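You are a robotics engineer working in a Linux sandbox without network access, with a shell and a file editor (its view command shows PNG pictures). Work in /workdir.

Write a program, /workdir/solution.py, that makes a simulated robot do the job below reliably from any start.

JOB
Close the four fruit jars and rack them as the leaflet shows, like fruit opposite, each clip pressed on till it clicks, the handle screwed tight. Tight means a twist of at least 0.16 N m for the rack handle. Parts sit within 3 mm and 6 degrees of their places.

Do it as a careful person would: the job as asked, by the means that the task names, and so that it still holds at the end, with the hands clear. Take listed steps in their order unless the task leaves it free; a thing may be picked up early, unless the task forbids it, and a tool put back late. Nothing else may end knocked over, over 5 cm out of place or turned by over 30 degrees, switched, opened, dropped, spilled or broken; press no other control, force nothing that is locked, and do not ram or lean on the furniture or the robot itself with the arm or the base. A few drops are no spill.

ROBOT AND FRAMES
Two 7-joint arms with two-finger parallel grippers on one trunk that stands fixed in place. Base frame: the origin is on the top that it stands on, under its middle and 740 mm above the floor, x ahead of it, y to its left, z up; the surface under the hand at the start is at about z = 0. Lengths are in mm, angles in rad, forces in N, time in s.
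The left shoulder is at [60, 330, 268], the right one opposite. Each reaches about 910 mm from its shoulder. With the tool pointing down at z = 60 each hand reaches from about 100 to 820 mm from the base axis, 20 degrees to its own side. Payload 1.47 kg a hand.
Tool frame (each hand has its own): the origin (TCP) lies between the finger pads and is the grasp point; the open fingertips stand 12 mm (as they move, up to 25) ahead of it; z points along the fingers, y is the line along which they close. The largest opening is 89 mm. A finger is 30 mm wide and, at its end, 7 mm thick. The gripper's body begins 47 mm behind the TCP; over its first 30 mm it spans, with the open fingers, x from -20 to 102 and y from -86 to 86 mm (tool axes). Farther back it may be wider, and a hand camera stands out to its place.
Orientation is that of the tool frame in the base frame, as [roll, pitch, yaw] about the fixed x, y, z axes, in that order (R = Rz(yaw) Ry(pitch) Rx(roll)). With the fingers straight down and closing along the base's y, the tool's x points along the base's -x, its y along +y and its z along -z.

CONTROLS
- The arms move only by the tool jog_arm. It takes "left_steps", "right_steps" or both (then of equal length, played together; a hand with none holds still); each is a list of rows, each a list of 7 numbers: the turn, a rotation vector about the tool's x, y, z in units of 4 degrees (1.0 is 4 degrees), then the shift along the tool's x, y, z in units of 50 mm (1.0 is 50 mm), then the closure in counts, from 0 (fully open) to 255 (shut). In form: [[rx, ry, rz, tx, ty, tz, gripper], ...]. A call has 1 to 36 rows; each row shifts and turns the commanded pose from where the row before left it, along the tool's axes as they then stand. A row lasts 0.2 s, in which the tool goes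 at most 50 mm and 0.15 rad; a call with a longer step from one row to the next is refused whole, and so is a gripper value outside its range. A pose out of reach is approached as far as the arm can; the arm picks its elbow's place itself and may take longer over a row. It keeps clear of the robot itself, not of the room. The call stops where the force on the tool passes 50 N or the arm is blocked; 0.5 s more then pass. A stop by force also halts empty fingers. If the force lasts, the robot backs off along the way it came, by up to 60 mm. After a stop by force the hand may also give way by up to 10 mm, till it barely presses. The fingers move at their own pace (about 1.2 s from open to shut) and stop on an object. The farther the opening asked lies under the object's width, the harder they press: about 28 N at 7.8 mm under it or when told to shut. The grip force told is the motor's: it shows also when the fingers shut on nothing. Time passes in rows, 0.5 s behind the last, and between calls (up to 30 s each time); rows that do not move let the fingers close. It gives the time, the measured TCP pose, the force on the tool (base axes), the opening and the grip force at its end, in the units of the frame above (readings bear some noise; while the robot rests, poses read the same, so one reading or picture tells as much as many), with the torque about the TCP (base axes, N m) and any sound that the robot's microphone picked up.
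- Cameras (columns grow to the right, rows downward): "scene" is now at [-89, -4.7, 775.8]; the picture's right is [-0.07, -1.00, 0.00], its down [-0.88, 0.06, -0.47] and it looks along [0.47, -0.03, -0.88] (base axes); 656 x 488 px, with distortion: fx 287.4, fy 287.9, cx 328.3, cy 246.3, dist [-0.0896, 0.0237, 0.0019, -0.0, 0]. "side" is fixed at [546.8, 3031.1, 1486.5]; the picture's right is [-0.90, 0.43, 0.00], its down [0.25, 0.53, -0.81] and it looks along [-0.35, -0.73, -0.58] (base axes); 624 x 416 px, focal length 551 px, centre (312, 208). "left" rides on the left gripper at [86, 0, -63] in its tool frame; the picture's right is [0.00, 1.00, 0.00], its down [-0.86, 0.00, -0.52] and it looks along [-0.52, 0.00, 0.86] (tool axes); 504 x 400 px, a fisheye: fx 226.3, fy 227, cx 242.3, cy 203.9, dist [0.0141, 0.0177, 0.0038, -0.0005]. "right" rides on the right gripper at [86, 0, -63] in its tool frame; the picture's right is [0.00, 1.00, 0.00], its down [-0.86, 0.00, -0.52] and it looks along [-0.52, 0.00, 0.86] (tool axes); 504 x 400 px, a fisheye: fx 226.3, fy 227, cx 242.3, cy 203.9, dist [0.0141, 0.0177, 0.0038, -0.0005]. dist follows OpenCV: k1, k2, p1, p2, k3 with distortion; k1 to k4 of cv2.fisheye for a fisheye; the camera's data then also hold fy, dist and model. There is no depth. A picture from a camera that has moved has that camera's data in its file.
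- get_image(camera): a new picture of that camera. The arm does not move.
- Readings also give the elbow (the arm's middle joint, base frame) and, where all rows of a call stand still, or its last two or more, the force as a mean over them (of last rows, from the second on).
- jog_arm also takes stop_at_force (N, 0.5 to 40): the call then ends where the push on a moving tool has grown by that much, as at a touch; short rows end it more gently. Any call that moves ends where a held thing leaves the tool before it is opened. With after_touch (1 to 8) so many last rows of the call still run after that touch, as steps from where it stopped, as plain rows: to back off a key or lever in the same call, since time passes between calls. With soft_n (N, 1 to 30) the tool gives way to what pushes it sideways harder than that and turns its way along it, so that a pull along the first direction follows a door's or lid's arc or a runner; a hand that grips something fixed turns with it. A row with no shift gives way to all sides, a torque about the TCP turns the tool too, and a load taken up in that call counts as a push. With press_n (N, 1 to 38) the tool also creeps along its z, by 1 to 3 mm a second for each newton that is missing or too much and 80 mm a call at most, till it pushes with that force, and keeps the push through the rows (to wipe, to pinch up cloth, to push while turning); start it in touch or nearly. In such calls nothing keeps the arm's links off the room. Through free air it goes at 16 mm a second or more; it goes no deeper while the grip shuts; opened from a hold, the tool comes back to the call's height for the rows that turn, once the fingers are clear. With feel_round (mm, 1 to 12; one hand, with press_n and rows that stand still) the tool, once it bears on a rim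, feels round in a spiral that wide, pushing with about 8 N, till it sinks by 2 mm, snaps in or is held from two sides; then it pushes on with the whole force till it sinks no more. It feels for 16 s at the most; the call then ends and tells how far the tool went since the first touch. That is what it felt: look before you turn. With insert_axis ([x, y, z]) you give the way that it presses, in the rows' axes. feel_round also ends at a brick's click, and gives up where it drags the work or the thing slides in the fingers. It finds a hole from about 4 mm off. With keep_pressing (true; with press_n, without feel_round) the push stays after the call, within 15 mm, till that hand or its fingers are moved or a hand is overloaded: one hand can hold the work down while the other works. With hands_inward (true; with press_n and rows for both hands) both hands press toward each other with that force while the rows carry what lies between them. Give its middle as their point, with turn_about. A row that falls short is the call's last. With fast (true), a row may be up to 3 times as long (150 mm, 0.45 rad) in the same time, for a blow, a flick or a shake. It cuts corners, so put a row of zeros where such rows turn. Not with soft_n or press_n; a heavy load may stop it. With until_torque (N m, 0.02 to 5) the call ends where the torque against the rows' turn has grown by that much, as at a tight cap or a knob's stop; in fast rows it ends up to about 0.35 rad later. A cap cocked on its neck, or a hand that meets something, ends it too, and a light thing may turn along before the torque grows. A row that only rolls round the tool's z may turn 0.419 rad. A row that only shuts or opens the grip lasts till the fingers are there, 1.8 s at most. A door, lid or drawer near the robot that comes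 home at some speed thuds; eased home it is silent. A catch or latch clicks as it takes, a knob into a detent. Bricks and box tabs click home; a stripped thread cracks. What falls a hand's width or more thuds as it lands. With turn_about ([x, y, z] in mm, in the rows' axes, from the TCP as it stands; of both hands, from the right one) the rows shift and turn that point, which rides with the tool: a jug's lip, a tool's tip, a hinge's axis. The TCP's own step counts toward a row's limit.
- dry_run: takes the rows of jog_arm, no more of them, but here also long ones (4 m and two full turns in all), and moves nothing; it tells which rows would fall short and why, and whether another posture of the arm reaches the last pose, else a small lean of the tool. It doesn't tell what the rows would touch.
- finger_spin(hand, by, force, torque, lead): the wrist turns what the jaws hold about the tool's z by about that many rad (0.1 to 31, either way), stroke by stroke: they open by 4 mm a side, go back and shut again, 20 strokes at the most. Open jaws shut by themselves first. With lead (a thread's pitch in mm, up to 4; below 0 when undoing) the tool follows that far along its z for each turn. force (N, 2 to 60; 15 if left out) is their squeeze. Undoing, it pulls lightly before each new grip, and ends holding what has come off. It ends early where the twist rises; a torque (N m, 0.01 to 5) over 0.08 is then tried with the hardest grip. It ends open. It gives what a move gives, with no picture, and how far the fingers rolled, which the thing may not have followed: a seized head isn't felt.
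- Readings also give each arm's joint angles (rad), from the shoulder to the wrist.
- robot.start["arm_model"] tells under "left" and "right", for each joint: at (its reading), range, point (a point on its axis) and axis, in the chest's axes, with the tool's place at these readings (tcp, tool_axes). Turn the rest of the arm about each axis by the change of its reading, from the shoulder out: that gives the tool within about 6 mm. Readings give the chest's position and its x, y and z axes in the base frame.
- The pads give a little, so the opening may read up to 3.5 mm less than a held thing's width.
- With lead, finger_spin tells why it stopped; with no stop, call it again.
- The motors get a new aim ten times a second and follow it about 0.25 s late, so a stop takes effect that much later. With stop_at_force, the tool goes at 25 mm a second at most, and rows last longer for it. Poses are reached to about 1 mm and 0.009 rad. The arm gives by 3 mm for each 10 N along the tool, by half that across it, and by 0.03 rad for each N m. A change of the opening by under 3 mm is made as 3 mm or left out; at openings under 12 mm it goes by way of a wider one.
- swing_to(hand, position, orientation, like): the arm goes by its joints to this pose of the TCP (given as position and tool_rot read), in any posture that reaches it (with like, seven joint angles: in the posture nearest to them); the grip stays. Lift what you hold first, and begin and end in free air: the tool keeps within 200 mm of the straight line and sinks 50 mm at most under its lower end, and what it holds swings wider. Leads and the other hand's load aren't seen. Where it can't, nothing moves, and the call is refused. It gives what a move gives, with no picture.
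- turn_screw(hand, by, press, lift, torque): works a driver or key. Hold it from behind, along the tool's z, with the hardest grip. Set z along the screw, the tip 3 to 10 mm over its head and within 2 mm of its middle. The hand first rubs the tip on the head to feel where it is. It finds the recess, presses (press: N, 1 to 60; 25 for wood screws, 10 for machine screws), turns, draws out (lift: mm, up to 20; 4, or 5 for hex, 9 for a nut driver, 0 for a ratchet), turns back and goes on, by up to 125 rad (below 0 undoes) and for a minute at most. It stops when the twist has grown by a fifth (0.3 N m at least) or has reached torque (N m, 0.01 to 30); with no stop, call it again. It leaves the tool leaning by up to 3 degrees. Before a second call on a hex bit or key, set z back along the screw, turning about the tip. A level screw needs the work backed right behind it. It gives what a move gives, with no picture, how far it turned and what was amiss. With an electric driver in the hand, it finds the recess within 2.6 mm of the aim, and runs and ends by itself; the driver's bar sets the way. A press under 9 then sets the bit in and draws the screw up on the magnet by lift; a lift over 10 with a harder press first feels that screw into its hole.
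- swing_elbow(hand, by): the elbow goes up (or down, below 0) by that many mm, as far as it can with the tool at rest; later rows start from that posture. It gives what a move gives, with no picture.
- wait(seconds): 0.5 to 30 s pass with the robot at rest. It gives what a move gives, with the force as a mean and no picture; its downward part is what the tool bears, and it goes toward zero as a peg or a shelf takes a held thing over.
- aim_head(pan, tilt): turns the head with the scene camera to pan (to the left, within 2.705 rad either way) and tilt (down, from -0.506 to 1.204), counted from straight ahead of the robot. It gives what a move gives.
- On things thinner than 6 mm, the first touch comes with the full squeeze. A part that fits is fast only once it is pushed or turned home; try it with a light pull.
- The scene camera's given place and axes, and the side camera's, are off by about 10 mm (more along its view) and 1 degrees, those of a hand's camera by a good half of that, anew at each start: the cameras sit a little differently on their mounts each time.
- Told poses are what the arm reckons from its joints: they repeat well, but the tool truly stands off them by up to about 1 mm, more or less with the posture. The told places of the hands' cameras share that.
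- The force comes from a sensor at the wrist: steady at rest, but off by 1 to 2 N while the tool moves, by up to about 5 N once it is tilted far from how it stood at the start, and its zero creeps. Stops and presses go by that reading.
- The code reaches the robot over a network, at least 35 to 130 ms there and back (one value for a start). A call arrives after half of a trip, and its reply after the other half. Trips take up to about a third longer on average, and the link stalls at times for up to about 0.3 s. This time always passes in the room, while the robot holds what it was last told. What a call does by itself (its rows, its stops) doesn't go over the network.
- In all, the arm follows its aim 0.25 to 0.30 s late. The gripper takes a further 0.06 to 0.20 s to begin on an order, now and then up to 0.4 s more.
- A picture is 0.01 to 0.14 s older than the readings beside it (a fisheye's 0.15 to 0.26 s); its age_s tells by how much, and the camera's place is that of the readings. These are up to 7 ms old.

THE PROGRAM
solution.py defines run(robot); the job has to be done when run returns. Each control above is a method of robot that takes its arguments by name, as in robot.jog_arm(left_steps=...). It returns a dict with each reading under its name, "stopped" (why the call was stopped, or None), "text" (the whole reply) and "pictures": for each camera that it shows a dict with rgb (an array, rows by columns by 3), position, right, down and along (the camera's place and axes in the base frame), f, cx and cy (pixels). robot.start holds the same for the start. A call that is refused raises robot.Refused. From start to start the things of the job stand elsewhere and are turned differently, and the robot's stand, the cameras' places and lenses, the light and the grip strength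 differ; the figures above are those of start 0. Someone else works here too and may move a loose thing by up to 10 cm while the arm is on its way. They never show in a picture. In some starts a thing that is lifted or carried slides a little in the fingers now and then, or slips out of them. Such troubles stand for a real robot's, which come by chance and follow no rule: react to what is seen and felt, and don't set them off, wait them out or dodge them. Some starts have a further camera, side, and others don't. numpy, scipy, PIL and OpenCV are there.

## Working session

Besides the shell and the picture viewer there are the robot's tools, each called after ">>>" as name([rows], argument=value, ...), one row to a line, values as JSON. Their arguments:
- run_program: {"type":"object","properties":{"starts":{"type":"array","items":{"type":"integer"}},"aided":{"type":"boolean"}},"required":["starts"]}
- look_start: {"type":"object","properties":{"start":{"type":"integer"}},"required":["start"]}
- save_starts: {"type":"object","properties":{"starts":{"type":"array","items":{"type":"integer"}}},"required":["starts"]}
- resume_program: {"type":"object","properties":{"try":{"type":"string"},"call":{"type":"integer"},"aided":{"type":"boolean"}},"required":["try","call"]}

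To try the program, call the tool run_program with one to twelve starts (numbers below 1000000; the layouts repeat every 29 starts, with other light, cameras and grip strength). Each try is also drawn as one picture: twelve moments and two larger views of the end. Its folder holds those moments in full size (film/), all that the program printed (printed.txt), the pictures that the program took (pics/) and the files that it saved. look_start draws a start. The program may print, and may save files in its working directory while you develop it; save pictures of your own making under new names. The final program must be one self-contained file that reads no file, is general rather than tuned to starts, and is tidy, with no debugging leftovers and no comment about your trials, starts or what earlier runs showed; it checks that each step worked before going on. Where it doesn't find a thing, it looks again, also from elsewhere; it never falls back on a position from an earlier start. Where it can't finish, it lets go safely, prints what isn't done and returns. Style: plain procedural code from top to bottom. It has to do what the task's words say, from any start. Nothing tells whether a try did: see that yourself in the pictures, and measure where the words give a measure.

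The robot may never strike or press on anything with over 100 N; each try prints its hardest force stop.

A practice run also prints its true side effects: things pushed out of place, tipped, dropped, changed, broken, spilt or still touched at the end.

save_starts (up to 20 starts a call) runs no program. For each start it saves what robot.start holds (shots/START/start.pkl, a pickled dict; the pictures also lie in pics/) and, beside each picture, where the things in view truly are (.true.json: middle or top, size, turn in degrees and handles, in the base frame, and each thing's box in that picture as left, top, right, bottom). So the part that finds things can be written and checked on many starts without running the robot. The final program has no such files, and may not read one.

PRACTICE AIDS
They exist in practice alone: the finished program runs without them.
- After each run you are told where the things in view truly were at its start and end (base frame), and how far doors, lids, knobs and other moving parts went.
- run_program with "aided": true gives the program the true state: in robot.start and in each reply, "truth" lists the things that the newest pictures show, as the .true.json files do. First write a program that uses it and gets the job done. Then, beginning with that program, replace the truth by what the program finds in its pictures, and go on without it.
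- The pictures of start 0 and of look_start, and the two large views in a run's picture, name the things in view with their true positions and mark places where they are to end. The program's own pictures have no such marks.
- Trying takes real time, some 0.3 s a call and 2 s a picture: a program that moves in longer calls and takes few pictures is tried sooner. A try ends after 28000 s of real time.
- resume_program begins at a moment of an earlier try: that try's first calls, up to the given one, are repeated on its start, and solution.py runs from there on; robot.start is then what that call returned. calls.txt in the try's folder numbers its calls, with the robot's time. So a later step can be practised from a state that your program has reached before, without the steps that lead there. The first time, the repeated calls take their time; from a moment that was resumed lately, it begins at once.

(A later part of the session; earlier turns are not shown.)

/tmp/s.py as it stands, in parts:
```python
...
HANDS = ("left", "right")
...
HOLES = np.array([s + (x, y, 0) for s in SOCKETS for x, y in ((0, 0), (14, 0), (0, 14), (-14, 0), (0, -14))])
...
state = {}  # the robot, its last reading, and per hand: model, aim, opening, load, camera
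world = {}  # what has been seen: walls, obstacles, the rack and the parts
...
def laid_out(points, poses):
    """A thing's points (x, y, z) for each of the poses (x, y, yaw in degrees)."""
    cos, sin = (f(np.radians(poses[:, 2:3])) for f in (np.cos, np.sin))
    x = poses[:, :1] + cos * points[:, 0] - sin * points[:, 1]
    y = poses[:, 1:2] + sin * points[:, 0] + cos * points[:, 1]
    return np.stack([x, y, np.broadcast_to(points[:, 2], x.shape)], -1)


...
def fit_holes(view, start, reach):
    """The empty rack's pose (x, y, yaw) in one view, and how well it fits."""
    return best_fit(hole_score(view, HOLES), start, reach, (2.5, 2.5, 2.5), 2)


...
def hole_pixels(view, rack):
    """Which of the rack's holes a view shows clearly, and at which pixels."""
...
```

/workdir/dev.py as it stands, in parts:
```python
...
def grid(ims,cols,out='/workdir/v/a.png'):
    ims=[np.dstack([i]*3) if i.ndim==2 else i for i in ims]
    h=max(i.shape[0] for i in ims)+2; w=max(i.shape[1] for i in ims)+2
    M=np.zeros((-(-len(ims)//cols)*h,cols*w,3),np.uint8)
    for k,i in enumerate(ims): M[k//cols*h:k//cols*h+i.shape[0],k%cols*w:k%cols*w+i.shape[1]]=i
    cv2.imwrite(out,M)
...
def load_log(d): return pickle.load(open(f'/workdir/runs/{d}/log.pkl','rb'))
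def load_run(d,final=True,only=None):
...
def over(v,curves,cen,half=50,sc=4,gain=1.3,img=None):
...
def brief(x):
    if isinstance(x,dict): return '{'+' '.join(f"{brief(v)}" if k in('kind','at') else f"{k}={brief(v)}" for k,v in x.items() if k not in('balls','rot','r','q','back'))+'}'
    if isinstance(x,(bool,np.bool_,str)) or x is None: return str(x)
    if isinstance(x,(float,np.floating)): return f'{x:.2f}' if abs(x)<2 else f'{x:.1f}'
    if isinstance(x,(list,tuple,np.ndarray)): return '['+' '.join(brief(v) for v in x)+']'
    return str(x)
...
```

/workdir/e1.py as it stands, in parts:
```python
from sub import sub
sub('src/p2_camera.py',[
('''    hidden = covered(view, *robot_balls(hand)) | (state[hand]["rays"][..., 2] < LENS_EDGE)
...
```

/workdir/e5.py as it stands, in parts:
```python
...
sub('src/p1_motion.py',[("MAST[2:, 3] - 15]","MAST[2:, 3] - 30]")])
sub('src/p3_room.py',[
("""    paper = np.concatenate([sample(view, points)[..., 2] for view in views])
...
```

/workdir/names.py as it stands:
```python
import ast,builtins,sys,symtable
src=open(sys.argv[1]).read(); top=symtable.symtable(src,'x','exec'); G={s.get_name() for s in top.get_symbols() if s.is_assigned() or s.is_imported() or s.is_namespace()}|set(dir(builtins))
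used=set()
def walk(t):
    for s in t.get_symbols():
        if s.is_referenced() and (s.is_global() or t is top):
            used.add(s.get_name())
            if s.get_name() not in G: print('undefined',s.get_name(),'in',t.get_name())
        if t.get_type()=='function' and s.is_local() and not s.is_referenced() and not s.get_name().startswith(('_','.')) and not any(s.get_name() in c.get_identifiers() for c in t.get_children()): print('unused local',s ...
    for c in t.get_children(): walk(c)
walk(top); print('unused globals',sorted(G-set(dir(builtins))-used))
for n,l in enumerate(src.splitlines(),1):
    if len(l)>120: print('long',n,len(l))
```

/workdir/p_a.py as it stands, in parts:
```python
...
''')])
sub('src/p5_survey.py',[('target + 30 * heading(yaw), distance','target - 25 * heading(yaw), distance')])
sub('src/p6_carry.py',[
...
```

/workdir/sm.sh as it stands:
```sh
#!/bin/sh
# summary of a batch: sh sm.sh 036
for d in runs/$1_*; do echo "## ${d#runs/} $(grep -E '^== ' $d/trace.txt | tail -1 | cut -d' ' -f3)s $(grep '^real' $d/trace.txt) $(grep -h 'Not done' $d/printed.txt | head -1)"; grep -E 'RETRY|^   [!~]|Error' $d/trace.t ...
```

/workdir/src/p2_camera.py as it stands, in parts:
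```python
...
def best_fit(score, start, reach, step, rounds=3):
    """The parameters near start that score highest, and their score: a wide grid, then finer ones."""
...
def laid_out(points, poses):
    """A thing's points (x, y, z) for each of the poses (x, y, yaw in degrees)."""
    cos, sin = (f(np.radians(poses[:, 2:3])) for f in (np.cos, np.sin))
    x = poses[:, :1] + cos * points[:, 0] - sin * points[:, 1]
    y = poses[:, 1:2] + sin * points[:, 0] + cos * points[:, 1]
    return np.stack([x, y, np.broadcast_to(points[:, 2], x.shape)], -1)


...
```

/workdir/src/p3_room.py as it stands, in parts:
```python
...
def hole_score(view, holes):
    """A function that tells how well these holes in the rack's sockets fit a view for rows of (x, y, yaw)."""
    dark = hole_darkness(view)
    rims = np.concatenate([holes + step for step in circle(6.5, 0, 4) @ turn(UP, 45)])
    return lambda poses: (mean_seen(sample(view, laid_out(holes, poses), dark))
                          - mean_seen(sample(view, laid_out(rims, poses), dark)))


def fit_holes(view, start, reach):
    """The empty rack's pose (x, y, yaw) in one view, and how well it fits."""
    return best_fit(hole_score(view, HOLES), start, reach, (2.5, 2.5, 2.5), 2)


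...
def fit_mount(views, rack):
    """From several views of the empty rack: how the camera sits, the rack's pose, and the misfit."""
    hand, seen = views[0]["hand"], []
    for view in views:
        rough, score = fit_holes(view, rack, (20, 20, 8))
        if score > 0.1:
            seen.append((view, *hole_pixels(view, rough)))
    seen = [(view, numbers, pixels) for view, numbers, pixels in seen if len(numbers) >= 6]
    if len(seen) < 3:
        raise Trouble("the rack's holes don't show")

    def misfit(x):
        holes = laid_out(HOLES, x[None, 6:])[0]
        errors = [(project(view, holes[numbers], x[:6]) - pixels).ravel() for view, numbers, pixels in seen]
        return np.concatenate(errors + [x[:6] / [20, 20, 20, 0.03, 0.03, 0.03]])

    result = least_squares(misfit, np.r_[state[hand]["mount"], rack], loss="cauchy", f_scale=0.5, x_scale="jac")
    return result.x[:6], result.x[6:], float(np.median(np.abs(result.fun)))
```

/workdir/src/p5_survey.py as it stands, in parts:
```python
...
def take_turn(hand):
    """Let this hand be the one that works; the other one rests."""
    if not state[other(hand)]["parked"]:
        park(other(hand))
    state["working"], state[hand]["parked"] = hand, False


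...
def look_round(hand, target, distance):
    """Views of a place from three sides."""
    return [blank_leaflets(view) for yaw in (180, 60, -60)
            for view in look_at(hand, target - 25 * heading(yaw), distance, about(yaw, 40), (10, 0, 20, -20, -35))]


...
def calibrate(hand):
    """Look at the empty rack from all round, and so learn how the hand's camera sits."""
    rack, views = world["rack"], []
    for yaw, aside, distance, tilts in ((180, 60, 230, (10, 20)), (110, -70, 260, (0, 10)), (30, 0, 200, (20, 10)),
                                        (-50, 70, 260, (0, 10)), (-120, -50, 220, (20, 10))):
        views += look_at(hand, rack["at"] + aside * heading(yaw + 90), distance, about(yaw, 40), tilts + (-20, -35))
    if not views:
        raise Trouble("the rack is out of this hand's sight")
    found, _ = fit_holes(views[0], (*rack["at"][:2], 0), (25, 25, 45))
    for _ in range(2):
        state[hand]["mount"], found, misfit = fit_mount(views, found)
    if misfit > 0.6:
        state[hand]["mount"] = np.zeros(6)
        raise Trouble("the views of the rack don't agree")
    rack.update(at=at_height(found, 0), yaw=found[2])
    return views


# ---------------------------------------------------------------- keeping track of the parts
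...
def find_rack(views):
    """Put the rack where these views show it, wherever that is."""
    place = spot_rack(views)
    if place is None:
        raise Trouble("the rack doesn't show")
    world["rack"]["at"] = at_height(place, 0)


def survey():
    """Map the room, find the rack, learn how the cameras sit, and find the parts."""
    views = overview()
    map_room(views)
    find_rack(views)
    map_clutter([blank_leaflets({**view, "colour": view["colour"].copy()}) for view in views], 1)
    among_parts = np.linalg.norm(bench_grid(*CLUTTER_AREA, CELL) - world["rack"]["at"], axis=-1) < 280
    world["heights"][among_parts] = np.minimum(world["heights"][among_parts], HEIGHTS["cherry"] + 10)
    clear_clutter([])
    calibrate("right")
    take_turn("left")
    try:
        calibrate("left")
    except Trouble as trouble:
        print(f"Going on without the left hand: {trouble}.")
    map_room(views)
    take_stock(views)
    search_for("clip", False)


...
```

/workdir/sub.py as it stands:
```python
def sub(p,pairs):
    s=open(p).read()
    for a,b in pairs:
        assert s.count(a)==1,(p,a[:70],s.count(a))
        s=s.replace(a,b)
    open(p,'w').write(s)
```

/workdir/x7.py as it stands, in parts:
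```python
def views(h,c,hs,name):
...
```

```bash
cd /workdir; cp -r src src_038; sh sm.sh 038 150 10; for d in runs/038_*; do echo $d $(grep screw_down $d/trace.txt | tail -1) $(grep -c '^.* spin ' $d/trace.txt); done
```

```text
## 038_start30 1314.9s real 1519 cpu 54 
   ~ 86.6 left [1.03, -0.06, -0.0, 2.02, -0.18, 0.93, 1.0] [0.92, -0.06, 0.1, 2.02, -0.17, 0.93, 1.0]
   ~ 307.7 right [0.94, -0.04, 0.09, 2.27, 0.01, 0.91, 1.12] [1.04, -0.04, -0.01, 2.27, 0.01, 0.91, 1.12]
   ~ 346.7 right [0.64, -0.02, 0.09, 2.19, 0.0, 0.97, 1.52] [0.83, -0.01, -0.11, 2.18, -0.0, 0.97, 1.52]
   ~ 348.0 right [0.63, -0.02, 0.0, 2.3, 0.0, 0.85, 1.19] [0.78, -0.02, -0.15, 2.3, -0.01, 0.85, 1.19]
392 RETRY the ring doesn't sit right
   ~ 422.7 right [0.53, -0.06, 0.04, 1.94, 0.01, 1.13, 1.76] [0.64, -0.06, -0.07, 1.94, 0.01, 1.12, 1.76]
   ~ 538.6 left [0.51, -0.01, 0.02, 2.23, -0.01, 1.1, 0.64] [0.61, -0.01, -0.08, 2.22, -0.02, 1.1, 0.64]
   ~ 610.5 left [0.56, -0.09, 0.02, 2.41, 0.0, 0.83, -1.44] [0.7, -0.09, -0.12, 2.41, -0.01, 0.83, -1.43]
   ~ 625.2 left [0.5, 0.01, 0.0, 2.33, -0.0, 0.8, -1.46] [0.36, 0.0, 0.13, 2.33, -0.01, 0.81, -1.45]
   ~ 645.9 left [0.49, -0.01, 0.0, 2.43, 0.0, 0.72, -2.13] [0.63, -0.01, -0.14, 2.43, -0.0, 0.72, -2.12]
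## 038_start31 1445.1s real 1661 cpu 65 
   ~ 8.2 left [0.38, -0.04, 0.08, 1.79, -0.0, 1.35, -1.89] [0.52, -0.03, -0.06, 1.79, -0.0, 1.35, -1.89]
   ~ 38.6 right [-0.61, 0.05, 0.0, 1.66, 0.1, 1.29, -0.64] [-0.74, 0.05, 0.13, 1.66, 0.09, 1.3, -0.62]
   ~ 130.2 right [-0.67, -0.06, 0.0, 2.36, -0.24, 0.83, 1.58] [-0.8, -0.06, 0.13, 2.36, -0.22, 0.83, 1.57]
   ~ 136.2 right [-0.24, -0.01, 0.0, 2.35, -0.08, 0.64, 0.35] [-0.37, -0.01, 0.13, 2.35, -0.09, 0.64, 0.35]
   ~ 205.8 right [0.44, 0.05, -0.01, 2.18, -0.0, 0.91, -0.23] [0.3, 0.05, 0.13, 2.18, -0.0, 0.91, -0.23]
   ~ 244.2 right [0.75, 0.02, 0.0, 2.29, -0.0, 0.84, 0.75] [0.62, 0.02, 0.13, 2.28, -0.01, 0.84, 0.76]
   ~ 302.8 right [0.26, -0.04, -0.0, 2.24, -0.0, 0.94, 1.77] [0.37, -0.04, -0.12, 2.24, -0.01, 0.93, 1.77]
342 RETRY the ring has slipped out of the fingers
458 RETRY the ring doesn't sit right
   ~ 547.8 right [0.77, 0.04, 0.0, 2.24, 0.0, 0.86, 2.25] [0.58, 0.04, 0.2, 2.24, -0.01, 0.86, 2.27]
## 038_start32 1409.0s real 1560 cpu 59 
   ~ 11.6 left [0.25, -0.11, 0.17, 1.87, -0.02, 1.34, -1.92] [0.36, -0.1, 0.07, 1.87, -0.02, 1.35, -1.92]
   ~ 43.7 right [-0.59, 0.02, 0.0, 1.69, 0.1, 1.29, -0.62] [-0.75, 0.02, 0.16, 1.69, 0.1, 1.29, -0.62]
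   ~ 145.2 right [-0.24, -0.01, 0.0, 2.35, -0.08, 0.64, 0.35] [-0.37, -0.01, 0.14, 2.35, -0.08, 0.64, 0.35]
271 RETRY the cherry has slipped out of the fingers
   ~ 593.5 right [-0.64, 0.04, 0.0, 2.32, 0.0, 0.78, -1.17] [-0.54, 0.04, -0.1, 2.32, 0.01, 0.78, -1.18]
   ~ 623.8 right [0.55, 0.1, -0.01, 2.12, -0.0, 0.93, -1.86] [0.42, 0.1, 0.12, 2.12, -0.02, 0.93, -1.85]
   ~ 659.2 right [1.12, 0.06, 0.0, 2.35, 0.0, 0.73, -2.02] [0.9, 0.06, 0.22, 2.35, -0.02, 0.73, -2.01]
   ~ 673.8 right [1.01, -0.07, 0.04, 2.39, 0.52, 0.37, -1.99] [0.83, -0.07, 0.22, 2.39, 0.54, 0.39, -2.01]
   ~ 876.8 right [1.5, 0.07, -0.31, 2.16, -0.43, 1.4, 2.11] [1.34, 0.07, -0.14, 2.16, -0.44, 1.4, 2.12]
   ~ 894.4 right [1.11, 0.02, -0.2, 2.23, -0.21, 1.17, 2.06] [1.25, 0.02, -0.34, 2.23, -0.21, 1.17, 2.06]
## 038_start33 1521.9s real 1696 cpu 78 
   ~ 15.8 left [0.34, -0.07, 0.09, 1.92, -0.0, 1.26, -1.92] [0.48, -0.07, -0.04, 1.92, -0.01, 1.25, -1.91]
   ~ 64.4 right [0.62, 0.06, 0.0, 2.31, -0.22, 1.08, 2.68] [0.42, 0.06, 0.2, 2.31, -0.23, 1.08, 2.69]
   ~ 87.8 left [1.07, -0.1, -0.0, 1.44, -0.1, 1.29, 0.73] [0.95, -0.11, 0.1, 1.44, -0.08, 1.29, 0.72]
   ~ 219.0 right [0.78, -0.06, 0.0, 2.36, 0.07, 0.76, 2.21] [0.6, -0.06, 0.18, 2.36, 0.08, 0.76, 2.2]
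285 RETRY the cherry has slipped out of the fingers
   ~ 295.8 left [1.27, 0.05, 0.03, 1.91, 0.3, 0.99, -0.18] [1.16, 0.05, 0.14, 1.91, 0.29, 0.99, -0.18]
   ~ 297.6 left [1.27, 0.0, 0.0, 2.09, 0.34, 0.84, -1.02] [1.12, -0.0, 0.15, 2.09, 0.34, 0.84, -1.03]
   ~ 300.0 left [1.19, 0.12, 0.05, 1.89, 0.21, 1.12, -1.93] [1.07, 0.12, 0.18, 1.89, 0.19, 1.12, -1.93]
   ~ 580.8 right [0.62, 0.01, 0.04, 2.18, 0.01, 0.95, 2.3] [0.5, 0.02, 0.16, 2.18, 0.0, 0.95, 2.31]
754 RETRY the arm would fall short
## 038_start36 1409.1s real 1597 cpu 66 
   ~ 65.3 right [1.25, 0.05, 0.0, 2.22, 0.07, 1.21, 0.17] [1.05, 0.05, 0.2, 2.22, 0.07, 1.21, 0.17]
   ~ 68.1 right [0.69, -0.0, 0.22, 2.1, 0.07, 1.2, 0.15] [0.87, -0.0, 0.05, 2.1, 0.06, 1.2, 0.16]
   ~ 83.2 left [1.38, -0.12, 0.0, 2.46, -0.18, 0.67, 0.81] [1.23, -0.12, 0.15, 2.46, -0.15, 0.67, 0.78]
   ~ 89.0 left [0.95, -0.05, 0.0, 2.48, 0.49, 0.81, -2.03] [1.07, -0.04, -0.13, 2.48, 0.48, 0.81, -2.03]
   ~ 217.9 right [0.99, -0.13, 0.04, 2.41, 0.17, 0.92, 0.93] [1.09, -0.13, -0.06, 2.41, 0.15, 0.92, 0.95]
   ~ 417.8 left [1.11, -0.03, 0.0, 1.35, -0.01, 1.34, 0.57] [0.98, -0.04, 0.13, 1.35, -0.0, 1.34, 0.57]
   ~ 437.6 left [1.36, -0.14, 0.0, 2.32, -0.0, 0.96, 1.45] [1.25, -0.14, 0.11, 2.32, 0.02, 0.96, 1.43]
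   ~ 557.3 left [0.56, 0.02, 0.0, 2.39, -0.0, 0.73, -2.32] [0.78, 0.02, -0.22, 2.39, 0.01, 0.73, -2.33]
   ~ 570.1 left [1.06, -0.01, -0.1, 2.31, 0.0, 0.84, -1.04] [0.94, -0.01, 0.02, 2.31, 0.01, 0.84, -1.05]
   ~ 572.3 left [1.37, -0.05, 0.0, 2.24, 0.0, 0.95, 0.24] [1.1, -0.05, 0.26, 2.24, 0.02, 0.95, 0.22]
## 038_start37 386.0s real 362 cpu 61 Not done: 2 of the jars not in place.
   ~ 4.7 right [1.08, 0.01, -0.55, 1.13, 0.07, 1.88, -1.52] [0.9, 0.0, -0.36, 1.14, 0.06, 1.88, -1.52]
   ~ 6.1 right [0.51, -0.03, -0.15, 1.25, 0.07, 1.73, -1.72] [0.8, -0.03, -0.44, 1.25, 0.06, 1.73, -1.71]
   ~ 68.6 right [0.86, -0.02, 0.0, 2.21, -0.0, 0.96, -1.41] [0.66, -0.03, 0.2, 2.21, 0.01, 0.96, -1.42]
   ~ 74.5 right [0.46, 0.13, 0.15, 1.7, -0.04, 1.42, 0.03] [0.58, 0.14, 0.02, 1.7, -0.02, 1.43, 0.01]
   ~ 77.6 right [-0.03, 0.08, 0.22, 1.35, -0.05, 1.59, 0.08] [0.13, 0.09, 0.06, 1.35, -0.03, 1.59, 0.07]
   ~ 91.5 left [1.14, -0.1, -0.0, 2.07, -0.18, 0.94, 1.11] [1.01, -0.11, 0.12, 2.08, -0.17, 0.93, 1.1]
   ~ 92.6 left [1.19, 0.09, 0.0, 2.19, -0.23, 0.81, 1.34] [1.02, 0.1, 0.17, 2.19, -0.25, 0.81, 1.36]
   ~ 102.3 left [0.85, -0.05, 0.0, 2.23, -0.0, 0.95, -2.47] [0.72, -0.05, 0.12, 2.23, 0.01, 0.96, -2.47]
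   ~ 104.8 left [0.87, 0.01, 0.09, 2.2, -0.06, 1.0, -1.23] [0.76, 0.01, 0.21, 2.2, -0.06, 1.0, -1.23]
   ~ 107.1 left [1.01, 0.07, 0.06, 2.16, -0.13, 1.04, 0.01] [0.82, 0.07, 0.25, 2.16, -0.14, 1.04, 0.02]
## 038_start44 1674.5s real 1834 cpu 85 
   ~ 10.3 left [0.27, -0.13, 0.13, 1.83, 0.0, 1.41, -1.94] [0.39, -0.13, 0.03, 1.83, -0.01, 1.4, -1.93]
   ~ 81.7 left [1.08, -0.12, -0.0, 1.47, -0.1, 1.28, 0.75] [0.95, -0.12, 0.1, 1.46, -0.08, 1.28, 0.73]
   ~ 82.8 left [1.13, 0.12, -0.0, 1.46, -0.13, 1.2, 0.94] [0.97, 0.13, 0.17, 1.45, -0.16, 1.21, 0.95]
   ~ 135.2 right [-0.16, -0.11, 0.06, 1.8, -0.04, 1.43, 0.96] [-0.04, -0.11, -0.06, 1.8, -0.06, 1.43, 0.96]
   ~ 159.9 right [-0.16, -0.11, 0.05, 1.8, -0.04, 1.43, 0.95] [-0.04, -0.11, -0.06, 1.8, -0.06, 1.43, 0.96]
   ~ 185.0 right [-0.28, 0.09, 0.01, 2.19, -0.02, 0.78, 0.26] [-0.4, 0.09, 0.14, 2.2, -0.04, 0.78, 0.27]
   ~ 187.1 right [-0.23, -0.01, 0.0, 2.34, 0.19, 0.7, -0.89] [-0.41, -0.02, 0.18, 2.34, 0.2, 0.7, -0.9]
   ~ 472.8 left [1.11, 0.01, -0.0, 1.06, 0.01, 1.5, 0.53] [1.01, 0.02, 0.1, 1.04, 0.0, 1.51, 0.53]
   ~ 585.0 right [0.75, 0.06, 0.02, 2.15, 0.01, 0.93, 2.39] [0.55, 0.06, 0.22, 2.15, -0.0, 0.94, 2.4]
   ~ 603.1 right [0.77, -0.04, -0.0, 2.25, 0.0, 0.93, 2.38] [0.88, -0.04, -0.11, 2.25, -0.0, 0.93, 2.39]
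## 038_start72 1297.0s real 1474 cpu 55 
   ~ 81.0 left [0.97, -0.11, -0.0, 1.7, -0.12, 1.12, 0.75] [0.86, -0.12, 0.09, 1.71, -0.11, 1.11, 0.73]
   ~ 82.0 left [0.99, 0.13, -0.0, 1.75, -0.16, 0.99, 0.94] [0.86, 0.13, 0.13, 1.76, -0.18, 1.0, 0.95]
   ~ 136.5 right [0.2, -0.02, 0.0, 2.34, -0.18, 0.69, 0.86] [0.03, -0.02, 0.18, 2.34, -0.18, 0.7, 0.86]
   ~ 178.0 right [0.84, 0.08, 0.05, 2.01, -0.0, 1.05, 1.88] [1.01, 0.08, -0.13, 2.01, 0.02, 1.05, 1.86]
   ~ 257.2 right [0.92, 0.03, 0.03, 2.25, 0.0, 0.85, 1.11] [0.77, 0.04, 0.17, 2.25, -0.01, 0.85, 1.11]
   ~ 271.1 right [0.85, -0.01, 0.07, 2.21, 0.0, 0.95, 1.6] [0.97, -0.01, -0.05, 2.2, 0.0, 0.95, 1.6]
368 RETRY the ring doesn't sit right
   ~ 395.7 right [0.39, -0.01, -0.01, 2.29, 0.0, 0.86, 1.68] [0.52, -0.0, -0.14, 2.29, 0.0, 0.86, 1.68]
   ~ 413.2 right [0.72, -0.0, 0.0, 2.17, -0.0, 0.98, 1.73] [0.52, -0.0, 0.2, 2.17, -0.0, 0.98, 1.73]
424 RETRY the ring doesn't sit right
## 038_start77 1541.7s real 1763 cpu 63 
   ~ 82.4 left [1.08, -0.05, -0.0, 1.34, -0.1, 1.33, 0.74] [0.97, -0.05, 0.11, 1.35, -0.09, 1.33, 0.73]
   ~ 132.2 right [-0.72, -0.04, 0.02, 2.42, -0.17, 1.13, 2.19] [-0.83, -0.04, 0.12, 2.42, -0.17, 1.13, 2.18]
   ~ 133.3 right [-0.58, -0.04, 0.0, 2.32, -0.19, 0.95, 2.16] [-0.75, -0.04, 0.17, 2.31, -0.18, 0.96, 2.14]
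   ~ 166.5 right [0.79, -0.05, 0.0, 2.32, -0.15, 1.0, 2.45] [0.63, -0.05, 0.16, 2.32, -0.14, 1.0, 2.44]
   ~ 212.2 right [0.92, -0.03, 0.0, 2.34, -0.0, 0.83, 1.97] [0.74, -0.03, 0.17, 2.34, 0.01, 0.83, 1.96]
   ~ 440.5 right [0.54, -0.06, -0.05, 1.75, -0.03, 1.01, -1.5] [0.43, -0.06, 0.06, 1.75, -0.02, 1.01, -1.52]
   ~ 509.9 right [0.76, 0.03, -0.01, 2.2, -0.0, 0.91, 0.06] [0.59, 0.04, 0.16, 2.2, -0.01, 0.91, 0.07]
   ~ 647.6 right [0.64, 0.0, -0.0, 2.24, 0.01, 1.45, 0.01] [0.48, -0.0, 0.17, 2.24, 0.01, 1.45, 0.01]
   ~ 666.6 right [1.13, 0.08, 0.02, 2.31, -0.31, 1.15, -0.39] [1.0, 0.09, 0.16, 2.31, -0.32, 1.16, -0.38]
   ~ 683.2 right [1.45, -0.05, -0.04, 2.33, -0.57, 1.16, 0.61] [1.31, -0.05, 0.1, 2.32, -0.57, 1.16, 0.61]
## 038_start80 1440.8s real 1786 cpu 65 
   ~ 86.1 left [0.96, -0.16, -0.0, 1.77, -0.13, 1.09, 0.74] [0.84, -0.16, 0.1, 1.77, -0.1, 1.1, 0.73]
   ~ 87.9 left [0.98, 0.07, -0.0, 1.84, -0.16, 0.97, 0.93] [0.84, 0.07, 0.15, 1.85, -0.18, 0.96, 0.94]
   ~ 144.6 right [0.2, -0.02, 0.0, 2.34, -0.18, 0.69, 0.86] [-0.03, -0.02, 0.23, 2.34, -0.18, 0.69, 0.85]
184 RETRY the cherry isn't between the fingers
463 RETRY the ring has slipped out of the fingers
   ~ 550.4 left [0.19, 0.05, 0.02, 2.21, -0.0, 0.88, -1.35] [0.31, 0.05, -0.1, 2.2, 0.01, 0.88, -1.36]
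   ~ 552.4 left [0.02, 0.03, 0.0, 2.38, 0.0, 0.73, -2.33] [0.19, 0.03, -0.17, 2.38, 0.01, 0.73, -2.34]
981 RETRY the clip has slipped out of the fingers
   ~ 1100.9 right [0.64, -0.04, -0.04, 2.17, -0.58, 0.67, -1.5] [0.5, -0.05, 0.1, 2.17, -0.57, 0.67, -1.5]
   ~ 1171.0 right [0.91, 0.07, 0.02, 2.1, 0.0, 0.92, -1.46] [1.06, 0.07, -0.12, 2.1, 0.02, 0.93, -1.47]
## 038_start82 1361.6s real 1526 cpu 61 
   ~ 86.6 left [1.04, -0.03, -0.0, 1.31, -0.09, 1.33, 0.7] [0.93, -0.02, 0.1, 1.3, -0.09, 1.34, 0.7]
   ~ 126.8 left [0.9, -1.1, 0.0, 1.5, 0.0, 1.6, 0.0] [0.41, -1.06, -0.16, 1.48, 0.44, 1.69, -0.34]
   ~ 136.5 right [-0.73, -0.04, 0.02, 2.42, -0.17, 1.13, 2.19] [-0.83, -0.05, 0.13, 2.42, -0.16, 1.13, 2.19]
   ~ 137.7 right [-0.58, -0.04, 0.0, 2.32, -0.19, 0.95, 2.16] [-0.75, -0.04, 0.18, 2.32, -0.18, 0.96, 2.14]
   ~ 219.3 right [0.57, 0.11, -0.0, 2.15, 0.0, 0.89, -2.45] [0.48, 0.1, 0.1, 2.15, -0.01, 0.89, -2.44]
344 RETRY the plum has slipped out of the fingers
   ~ 417.7 right [0.37, -0.08, 0.0, 2.25, -0.0, 0.97, -1.31] [0.24, -0.08, 0.13, 2.25, 0.01, 0.97, -1.32]
   ~ 430.5 right [-0.11, -0.09, 0.07, 2.37, 0.0, 0.86, -1.41] [0.03, -0.09, -0.08, 2.37, -0.01, 0.86, -1.4]
   ~ 530.8 right [0.52, -0.07, -0.0, 2.27, 0.0, 0.94, -1.65] [0.4, -0.07, 0.11, 2.28, 0.01, 0.93, -1.66]
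   ~ 695.7 right [-0.24, 0.02, 0.0, 2.29, -0.0, 0.83, -1.91] [-0.04, 0.02, -0.2, 2.29, 0.01, 0.83, -1.92]
## 038_start84 1309.4s real 1465 cpu 59 
   ~ 51.5 right [0.72, 0.01, 0.0, 2.17, 0.0, 0.96, 1.94] [0.61, 0.01, 0.11, 2.17, 0.0, 0.96, 1.94]
   ~ 80.9 left [1.09, -0.04, -0.0, 1.99, -0.18, 0.95, 1.07] [0.98, -0.04, 0.11, 2.0, -0.18, 0.94, 1.06]
   ~ 91.5 left [0.82, 0.06, 0.0, 2.11, 0.0, 0.97, -2.5] [0.71, 0.06, 0.1, 2.11, -0.0, 0.97, -2.5]
381 RETRY the ring doesn't sit right
   ~ 489.4 left [0.65, 0.02, 0.01, 2.1, 0.01, 1.0, 0.85] [0.77, 0.02, -0.11, 2.1, 0.02, 1.0, 0.84]
   ~ 508.3 left [0.21, -0.09, -0.02, 2.43, -0.0, 0.8, -1.67] [0.06, -0.09, 0.13, 2.43, 0.02, 0.8, -1.68]
   ~ 509.6 left [0.52, -0.02, -0.01, 2.28, 0.0, 0.88, -1.64] [0.23, -0.02, 0.28, 2.28, 0.01, 0.88, -1.64]
   ~ 570.9 left [0.54, -0.09, -0.0, 2.44, -0.0, 0.79, -1.47] [0.4, -0.09, 0.14, 2.44, 0.01, 0.79, -1.48]
   ~ 572.1 left [0.81, 0.01, -0.0, 2.24, -0.0, 0.88, -1.37] [0.53, 0.02, 0.28, 2.24, -0.01, 0.88, -1.36]
   ~ 588.3 left [0.44, 0.05, 0.0, 2.35, -0.0, 0.73, -2.44] [0.58, 0.06, -0.14, 2.35, 0.02, 0.74, -2.45]
runs/038_start30 1310 v82 screw_down (None [-0.09 0.05 0.24]) [0.7s] 19
runs/038_start31 1441 v94 screw_down (None [0.08 0.11 0.28]) [0.7s] 19
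runs/038_start32 1404 v93 screw_down (None [0.04 0.02 0.25]) [0.6s] 18
runs/038_start33 1517 v103 screw_down (None [0.08 0.15 0.25]) [0.6s] 19
runs/038_start36 1404 v84 screw_down (None [-0.03 -0.02 0.23]) [0.6s] 19
runs/038_start37 0
runs/038_start44 1670 v119 screw_down (None [-0.01 0.0 0.29]) [0.6s] 19
runs/038_start72 1293 v87 screw_down (None [0.17 0.11 0.28]) [0.7s] 19
runs/038_start77 1537 v97 screw_down (None [0.11 0.09 0.29]) [0.6s] 21
runs/038_start80 1436 v95 screw_down (None [-0.06 -0.06 0.29]) [0.6s] 20
runs/038_start82 1357 v92 screw_down (None [-0.13 0.13 0.27]) [0.7s] 19
runs/038_start84 1305 v87 screw_down (None [-0.02 0.1 0.25]) [0.7s] 19
```

View /workdir/runs/038_start33/film.png

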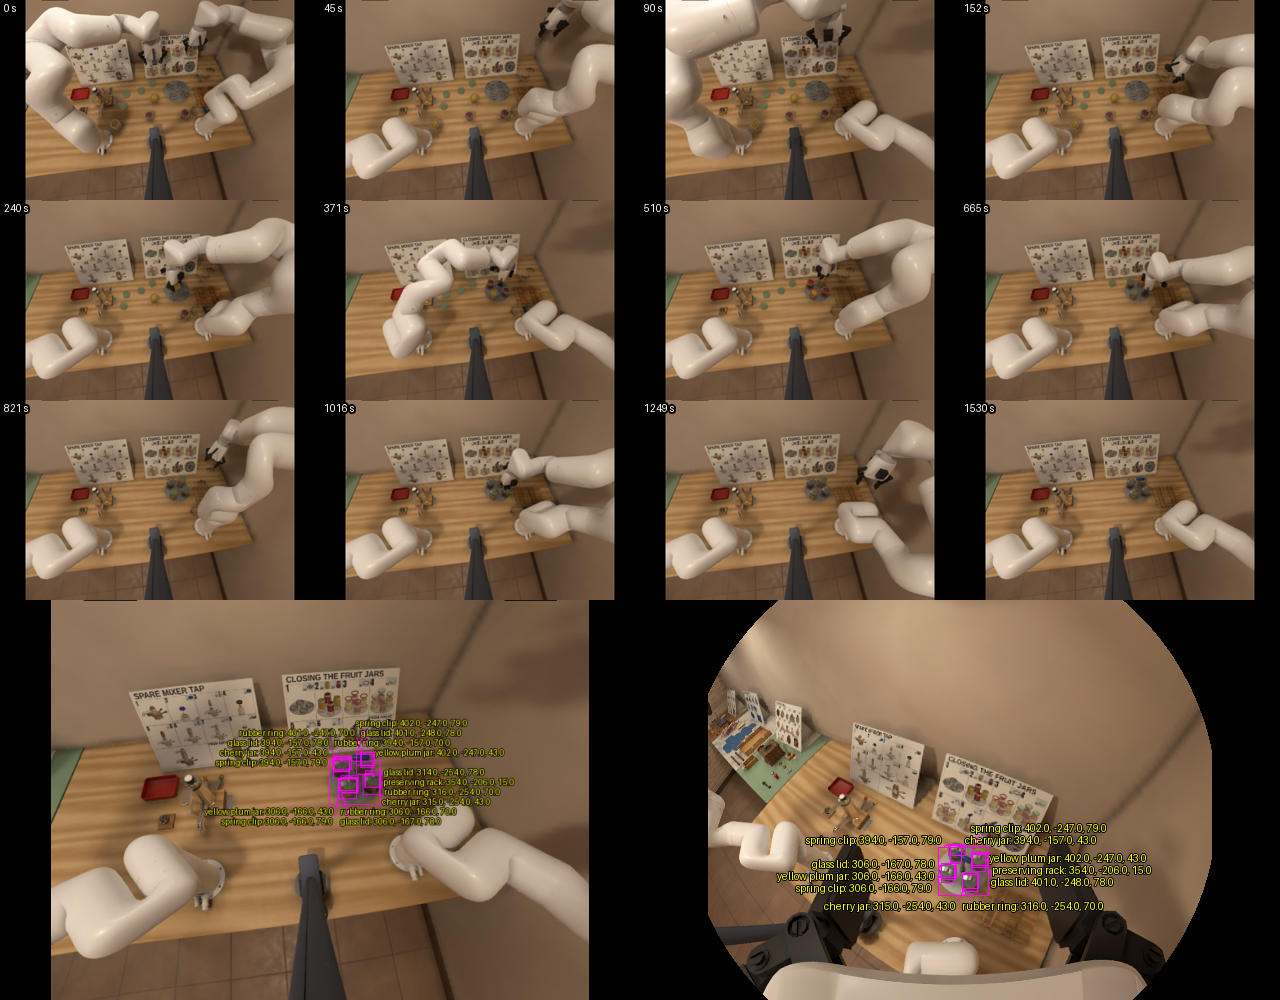

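```bash
cd /workdir; sed -i "s/RETRY|^   \[!~\]|Error/RETRY|^   !|Error/" sm.sh; cat > t60.py <<'E'
exec(open('dev.py').read())
V=load_run('038_start37',False,lambda n,e:'calibrate' in e['tag'])
for v in V: print(v['n'],v['hand'],v['tag'],brief(v['place']))
rack=world['rack']; r=np.array([*rack['at'][:2],rack['yaw']]); print(r)
ims=[]
for v in V:
    if v['hand']!='left': continue
    state['left']['mount']=np.zeros(6)
    rough,score=fit_holes(v,r,(20,20,8)); n,px=hole_pixels(v,rough); print(brief(rough),brief(score),len(n))
    ims.append(over(v,[laid_out(HOLES,rough[None])[0]],rack['at'],110,1.5))
    print('first',brief(list(fit_holes(v,(*rack['at'][:2],0),(25,25,45)))))
grid(ims,3)
E
python t60.py; grep -v '^   ~' runs/038_start37/trace.txt | head -12 | cut -c1-200
```

```text
10 right traced/survey/calibrate/look_at/take_view [340.4 -100.1 226.0]
11 right traced/survey/calibrate/look_at/take_view [396.5 -99.9 244.1]
12 right traced/survey/calibrate/look_at/take_view [300.1 -40.1 200.6]
13 right traced/survey/calibrate/look_at/take_view [296.2 72.3 244.3]
14 right traced/survey/calibrate/look_at/take_view [326.6 107.4 169.4]
15 left traced/survey/calibrate/look_at/take_view [339.4 -105.4 226.1]
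16 left traced/survey/calibrate/look_at/take_view [395.2 -104.8 243.8]
17 left traced/survey/calibrate/look_at/take_view [299.3 -45.8 199.5]
18 left traced/survey/calibrate/look_at/take_view [265.0 15.2 244.9]
19 left traced/survey/calibrate/look_at/take_view [255.8 -20.5 219.8]
[297.33936516 -44.79328673   9.46653352]
[302.3 -53.8 1.57] 0.19 8
first [[299.2 -35.9 18.6] 0.19]
[305.8 -56.9 1.37] 0.18 8
first [[302.3 -39.8 18.1] 0.18]
[290.2 -49.4 4.9] 0.16 7
first [[294.8 -59.8 0.40] 0.16]
[299.4 -45.8 8.9] 0.22 18
first [[299.4 -45.4 9.0] 0.22]
[297.7 -40.2 10.5] 0.22 14
first [[297.7 -40.4 10.4] 0.22]
== ck0 0.0 survey [0, 0, 0, 0]
71 v15 calibrate (right 5 [0.554 1.475 -0.717 0.005 -0.004 -0.003] {rack [299.2 -45.5 0.0] yaw: 9.66}) [1.3s]
112 calibrate TROUBLE the rack's holes don't show
112 v20 fit_board {board [272.8 -301.0 0.0] yaw: 5.86} [0.1s]
112 v20 take_stock [{rack [299.2 -45.5 0.0] yaw: 9.66} {cherry [110.6 70.4 0.0] tilt: [0.0 0.0] s0.36} {plum [349.1 310.5 0.0] tilt: [0.0 0.0] s0.36} {plum [302.9 181.0 0.0] tilt: [0.0 0.0] s0.35} {li
185 v29 note_clips [{clip [454.5 -141.1 0.0] yaw: 85.8 False s0.6} {clip [492.8 -312.8 0.0] yaw: 318.19 False s0.5} {clip [614.0 -323.1 0.0] yaw: 223.99 False s0.47}] [4.1s]
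== ck1 184.6 advance [0, 0, 0, 0]
185 v29 plan_pick (cherry True (right {size: 56.8 opening: 76 cost: 1.36} tilt 0)) [0.6s]
196 v30 see_again ({cherry [110.6 70.4 0.0] tilt: [0.0 0.0] s0.36} -> {cherry [111.4 68.1 0.0] tilt: [0.0 0.0] s0.72}) [0.0s]
208 v30 pick ({cherry size: 56.8 opening: 76 [0.5 0.1 56.7]} 57.5) [0.1s]
211 v31 see_rack (True {rack [298.6 -45.7 0.0] yaw: 10.11}) [0.0s]
220 v31 touch_down ([334.2 5.4 8.0] high 0.3) [0.0s]
```

View /workdir/v/a.png

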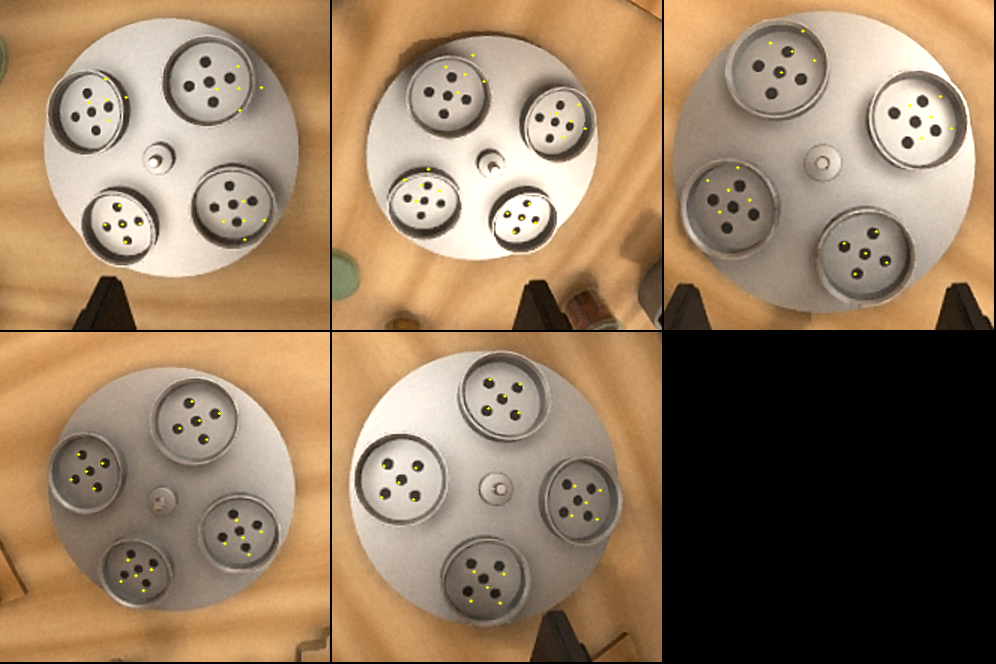

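```bash
cd /workdir; python - <<'E'
from sub import sub
sub('src/p2_camera.py',[('''    """A thing's points (x, y, z) for each of the poses (x, y, yaw in degrees)."""''','''    """A thing's points (x, y, z) for each of the poses (x, y, yaw in degrees and, if given, a lift)."""'''),
('''np.broadcast_to(points[:, 2], x.shape)], -1)''','''points[:, 2] + poses[:, 3:].sum(1, keepdims=True)], -1)''')])
sub('src/p3_room.py',[('''def fit_holes(view, start, reach):
    """The empty rack's pose (x, y, yaw) in one view, and how well it fits."""
    return best_fit(hole_score(view, HOLES), start, reach, (2.5, 2.5, 2.5), 2)''','''def fit_holes(view, start, spread):
    """The empty rack's pose (x, y, yaw, lift) as one view has it, and how well it fits."""
    return best_fit(hole_score(view, HOLES), (*start, 0), (30, 30, spread, 21), (3, 3, 3, 7), 2)'''),
('''fit_holes(view, rack, (20, 20, 8))''','''fit_holes(view, rack, 9)''')])
sub('src/p5_survey.py',[('''    found, _ = fit_holes(views[0], (*rack["at"][:2], 0), (25, 25, 45))
''','''    found = max((fit_holes(view, (*rack["at"][:2], 0), 45) for view in views[:2]), key=lambda fit: fit[1])[0][:3]
'''),
('''    take_turn("left")
    try:
        calibrate("left")
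    except Trouble as trouble:
        print(f"Going on without the left hand: {trouble}.")
''','''    for _ in range(2):
        try:
            calibrate("left")
            break
        except Trouble as trouble:
            print(f"The left hand's camera isn't set up: {trouble}.")
            find_rack(look_round("right", world["rack"]["at"], 380))
            calibrate("right")
''')])
E
cat > t61.py <<'E'
exec(open('dev.py').read())
for d in sys.argv[1:]:
    V=load_run(d,False,lambda n,e:'calibrate' in e['tag']); L=load_log(d); out=[]
    for h in HANDS:
        W=[v for v in V if v['hand']==h]; state[h]['mount']=np.zeros(6); t=time.time()
        at=W[0]['parts'][0]['at']
        fits=[fit_holes(view, (*at[:2], 0), 45) for view in W[:2]]
        found = max(fits, key=lambda fit: fit[1])[0][:3]
        for _ in range(2): state[h]['mount'],found,mis=fit_mount(W,found)
        out.append(f"{h} {brief([f[1] for f in fits])} {brief(state[h]['mount'][:3])} d{brief(np.abs(state[h]['mount']-L['mounts'][h])[:3].max())} {brief(found)} {mis:.2f} {time.time()-t:.0f}s")
    print(d,' | '.join(out),flush=True)
E
python t61.py $(ls runs | grep 038_)
```

```text
038_start30 left [0.71 0.73] [-2.5 -0.38 4.4] d0.00 [360.6 -36.4 8.0] 0.16 3s | right [0.70 0.71] [8.7 2.2 10.5] d0.01 [360.8 -36.6 7.8] 0.15 3s
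038_start31 left [0.70 0.70] [1.78 3.4 -0.92] d0.00 [388.9 -289.7 -0.07] 0.12 3s | right [0.71 0.73] [3.4 1.53 5.5] d0.00 [389.6 -290.3 0.16] 0.12 3s
038_start32 left [0.72 0.74] [3.2 -0.12 7.8] d0.00 [290.9 -285.7 3.8] 0.14 3s | right [0.56 0.71] [0.99 0.33 0.11] d0.00 [291.4 -285.5 3.8] 0.15 3s
038_start33 left [0.72 0.75] [0.07 5.9 2.7] d0.00 [354.4 -206.1 4.9] 0.22 3s | right [0.72 0.73] [-1.56 4.6 2.3] d0.04 [353.8 -206.7 5.3] 0.16 3s
038_start36 left [0.70 0.72] [8.6 2.2 -10.0] d0.00 [185.2 -46.7 10.3] 0.14 3s | right [0.59 0.69] [-5.4 -4.0 2.7] d0.00 [184.9 -46.0 9.9] 0.10 3s
038_start37 left [0.73 0.75] [2.3 2.2 -13.8] d13.8 [299.8 -44.7 9.7] 0.17 4s | right [0.71 0.71] [0.55 1.48 -0.72] d0.00 [299.2 -45.5 9.7] 0.13 3s
038_start44 left [0.72 0.74] [-0.88 0.94 1.27] d0.00 [340.9 -200.7 3.6] 0.19 4s | right [0.71 0.71] [-5.4 -3.7 7.0] d0.00 [341.3 -201.4 3.9] 0.17 3s
038_start72 left [0.72 0.74] [4.2 -0.79 -3.2] d0.00 [424.9 -86.1 1.83] 0.15 3s | right [0.70 0.71] [8.5 2.7 -2.9] d0.00 [425.9 -86.5 2.1] 0.19 3s
038_start77 left [0.71 0.70] [3.0 -3.7 -6.2] d0.00 [345.6 -233.8 3.6] 0.09 3s | right [0.71 0.73] [-1.17 -1.54 -7.7] d0.00 [346.4 -233.6 3.9] 0.13 3s
038_start80 left [0.71 0.71] [-4.3 2.1 6.4] d0.00 [416.9 -64.1 6.7] 0.20 3s | right [0.70 0.70] [2.5 3.9 7.2] d0.00 [417.2 -63.6 6.4] 0.23 3s
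038_start82 left [0.71 0.74] [-0.59 -1.49 6.4] d0.00 [395.2 -222.4 2.1] 0.13 4s | right [0.73 0.75] [3.0 -7.2 -3.3] d0.00 [396.2 -222.7 1.97] 0.11 4s
038_start84 left [0.72 0.73] [-0.54 -4.5 -4.2] d0.00 [331.6 -60.3 -0.19] 0.14 3s | right [0.68 0.68] [-0.68 5.0 10.8] d0.00 [332.7 -59.4 -0.25] 0.20 4s
```

```bash
cd /workdir; for s in 30 31 72 84; do echo "## $s"; grep -v '^   ~' runs/038_start$s/trace.txt | grep -B5 -A3 "ring doesn't sit" | cut -c1-170; done
```

```text
## 30
366 v41 see_again ({ring [265.4 -228.3 13.5] tilt: [0.0 0.0] s0.71} -> {ring [262.9 -228.1 14.8] tilt: [0.0 0.0] s0.75}) [0.1s]
378 v41 pick ({ring size: 10.4 opening: 22 [-0.0 23.2 24.5]} 10.5) [0.2s]
382 v42 see_rack (True {rack [360.7 -35.6 0.0] yaw: 8.18}) [0.3s]
388 v42 touch_down ([398.0 14.2 77.0] high 0.48) [0.0s]
392 v43 lies_on_jar (ring True [-0.5 -2.5 0.0]) [0.0s]
392 RETRY the ring doesn't sit right
419 v44 lies_on_jar (lid np.False_ [-0.8 0.0 0.0]) [0.0s]
419 v44 lies_on_jar (ring True [-1.0 -1.6 0.0]) [0.0s]
419 v44 inspect (0 [cherry ring]) [0.5s]
## 31
433 v53 see_again ({ring [362.7 -477.7 14.8] tilt: [0.0 0.0] s0.63} -> {ring [361.1 -477.1 15.5] tilt: [0.0 0.0] s0.71}) [0.1s]
445 v53 pick ({ring size: 10.4 opening: 22 [-0.0 23.2 24.5]} 10.3) [0.2s]
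448 v54 see_rack (True {rack [389.4 -290.3 0.0] yaw: 0.49}) [0.3s]
454 v54 touch_down ([346.0 -246.0 77.0] high 0.58) [0.0s]
458 v55 lies_on_jar (ring True [-2.0 1.6 0.0]) [0.0s]
458 RETRY the ring doesn't sit right
485 v56 lies_on_jar (lid np.False_ [-3.0 0.7 0.0]) [0.0s]
485 v56 lies_on_jar (ring True [-1.1 0.9 0.0]) [0.0s]
485 v56 inspect (1 [plum ring]) [0.6s]
## 72
340 v42 see_again ({ring [309.7 -279.6 13.5] tilt: [0.0 0.0] s0.72} -> {ring [309.6 -281.0 15.6] tilt: [0.0 0.0] s0.75}) [0.1s]
353 v42 pick ({ring size: 10.4 opening: 22 [-0.0 23.2 24.5]} 10.8) [0.2s]
357 v43 see_rack (True {rack [427.2 -83.7 0.0] yaw: 2.09}) [0.3s]
364 v43 touch_down ([469.1 -39.3 77.0] high 0.58) [0.0s]
368 v44 lies_on_jar (ring True [-1.0 -2.4 0.0]) [0.0s]
368 RETRY the ring doesn't sit right
391 v45 lies_on_jar (lid np.False_ [-2.5 -0.7 0.0]) [0.0s]
391 v45 lies_on_jar (ring True [-1.7 -1.7 0.0]) [0.0s]
391 v45 inspect (0 [cherry ring]) [0.6s]
--
397 v46 see_again ({ring [400.0 -279.8 13.5] tilt: [0.0 0.0] s0.75} -> {ring [398.5 -281.3 15.1] tilt: [0.0 0.0] s0.76}) [0.1s]
410 v46 pick ({ring size: 10.4 opening: 22 [0.0 23.2 24.5]} 10.3) [0.2s]
413 v47 see_rack (True {rack [426.8 -84.2 0.0] yaw: 2.33}) [0.3s]
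421 v47 touch_down ([381.2 -41.8 77.0] high 0.58) [0.0s]
424 v48 lies_on_jar (ring True [-1.5 -2.1 0.0]) [0.0s]
424 RETRY the ring doesn't sit right
449 v49 lies_on_jar (lid np.False_ [-2.7 -2.0 0.0]) [0.0s]
449 v49 lies_on_jar (ring True [-0.9 -2.0 0.0]) [0.0s]
449 v49 inspect (1 [plum ring]) [0.6s]
## 84
356 v47 see_again ({ring [348.4 -230.0 10.5] tilt: [0.0 0.0] s0.72} -> {ring [349.4 -230.9 15.0] tilt: [0.0 0.0] s0.68}) [0.1s]
368 v47 pick ({ring size: 10.4 opening: 22 [0.0 -23.2 24.5]} 10.8) [0.2s]
371 v48 see_rack (True {rack [332.4 -58.6 0.0] yaw: 0.12}) [0.2s]
377 v48 touch_down ([288.2 -14.8 77.0] high 0.68) [0.0s]
381 v49 lies_on_jar (ring True [-0.3 -2.9 0.0]) [0.0s]
381 RETRY the ring doesn't sit right
409 v50 lies_on_jar (lid np.False_ [3.1 -2.6 0.0]) [0.0s]
409 v50 lies_on_jar (ring True [0.8 -1.1 0.0]) [0.0s]
409 v50 inspect (1 [plum ring]) [0.7s]
```

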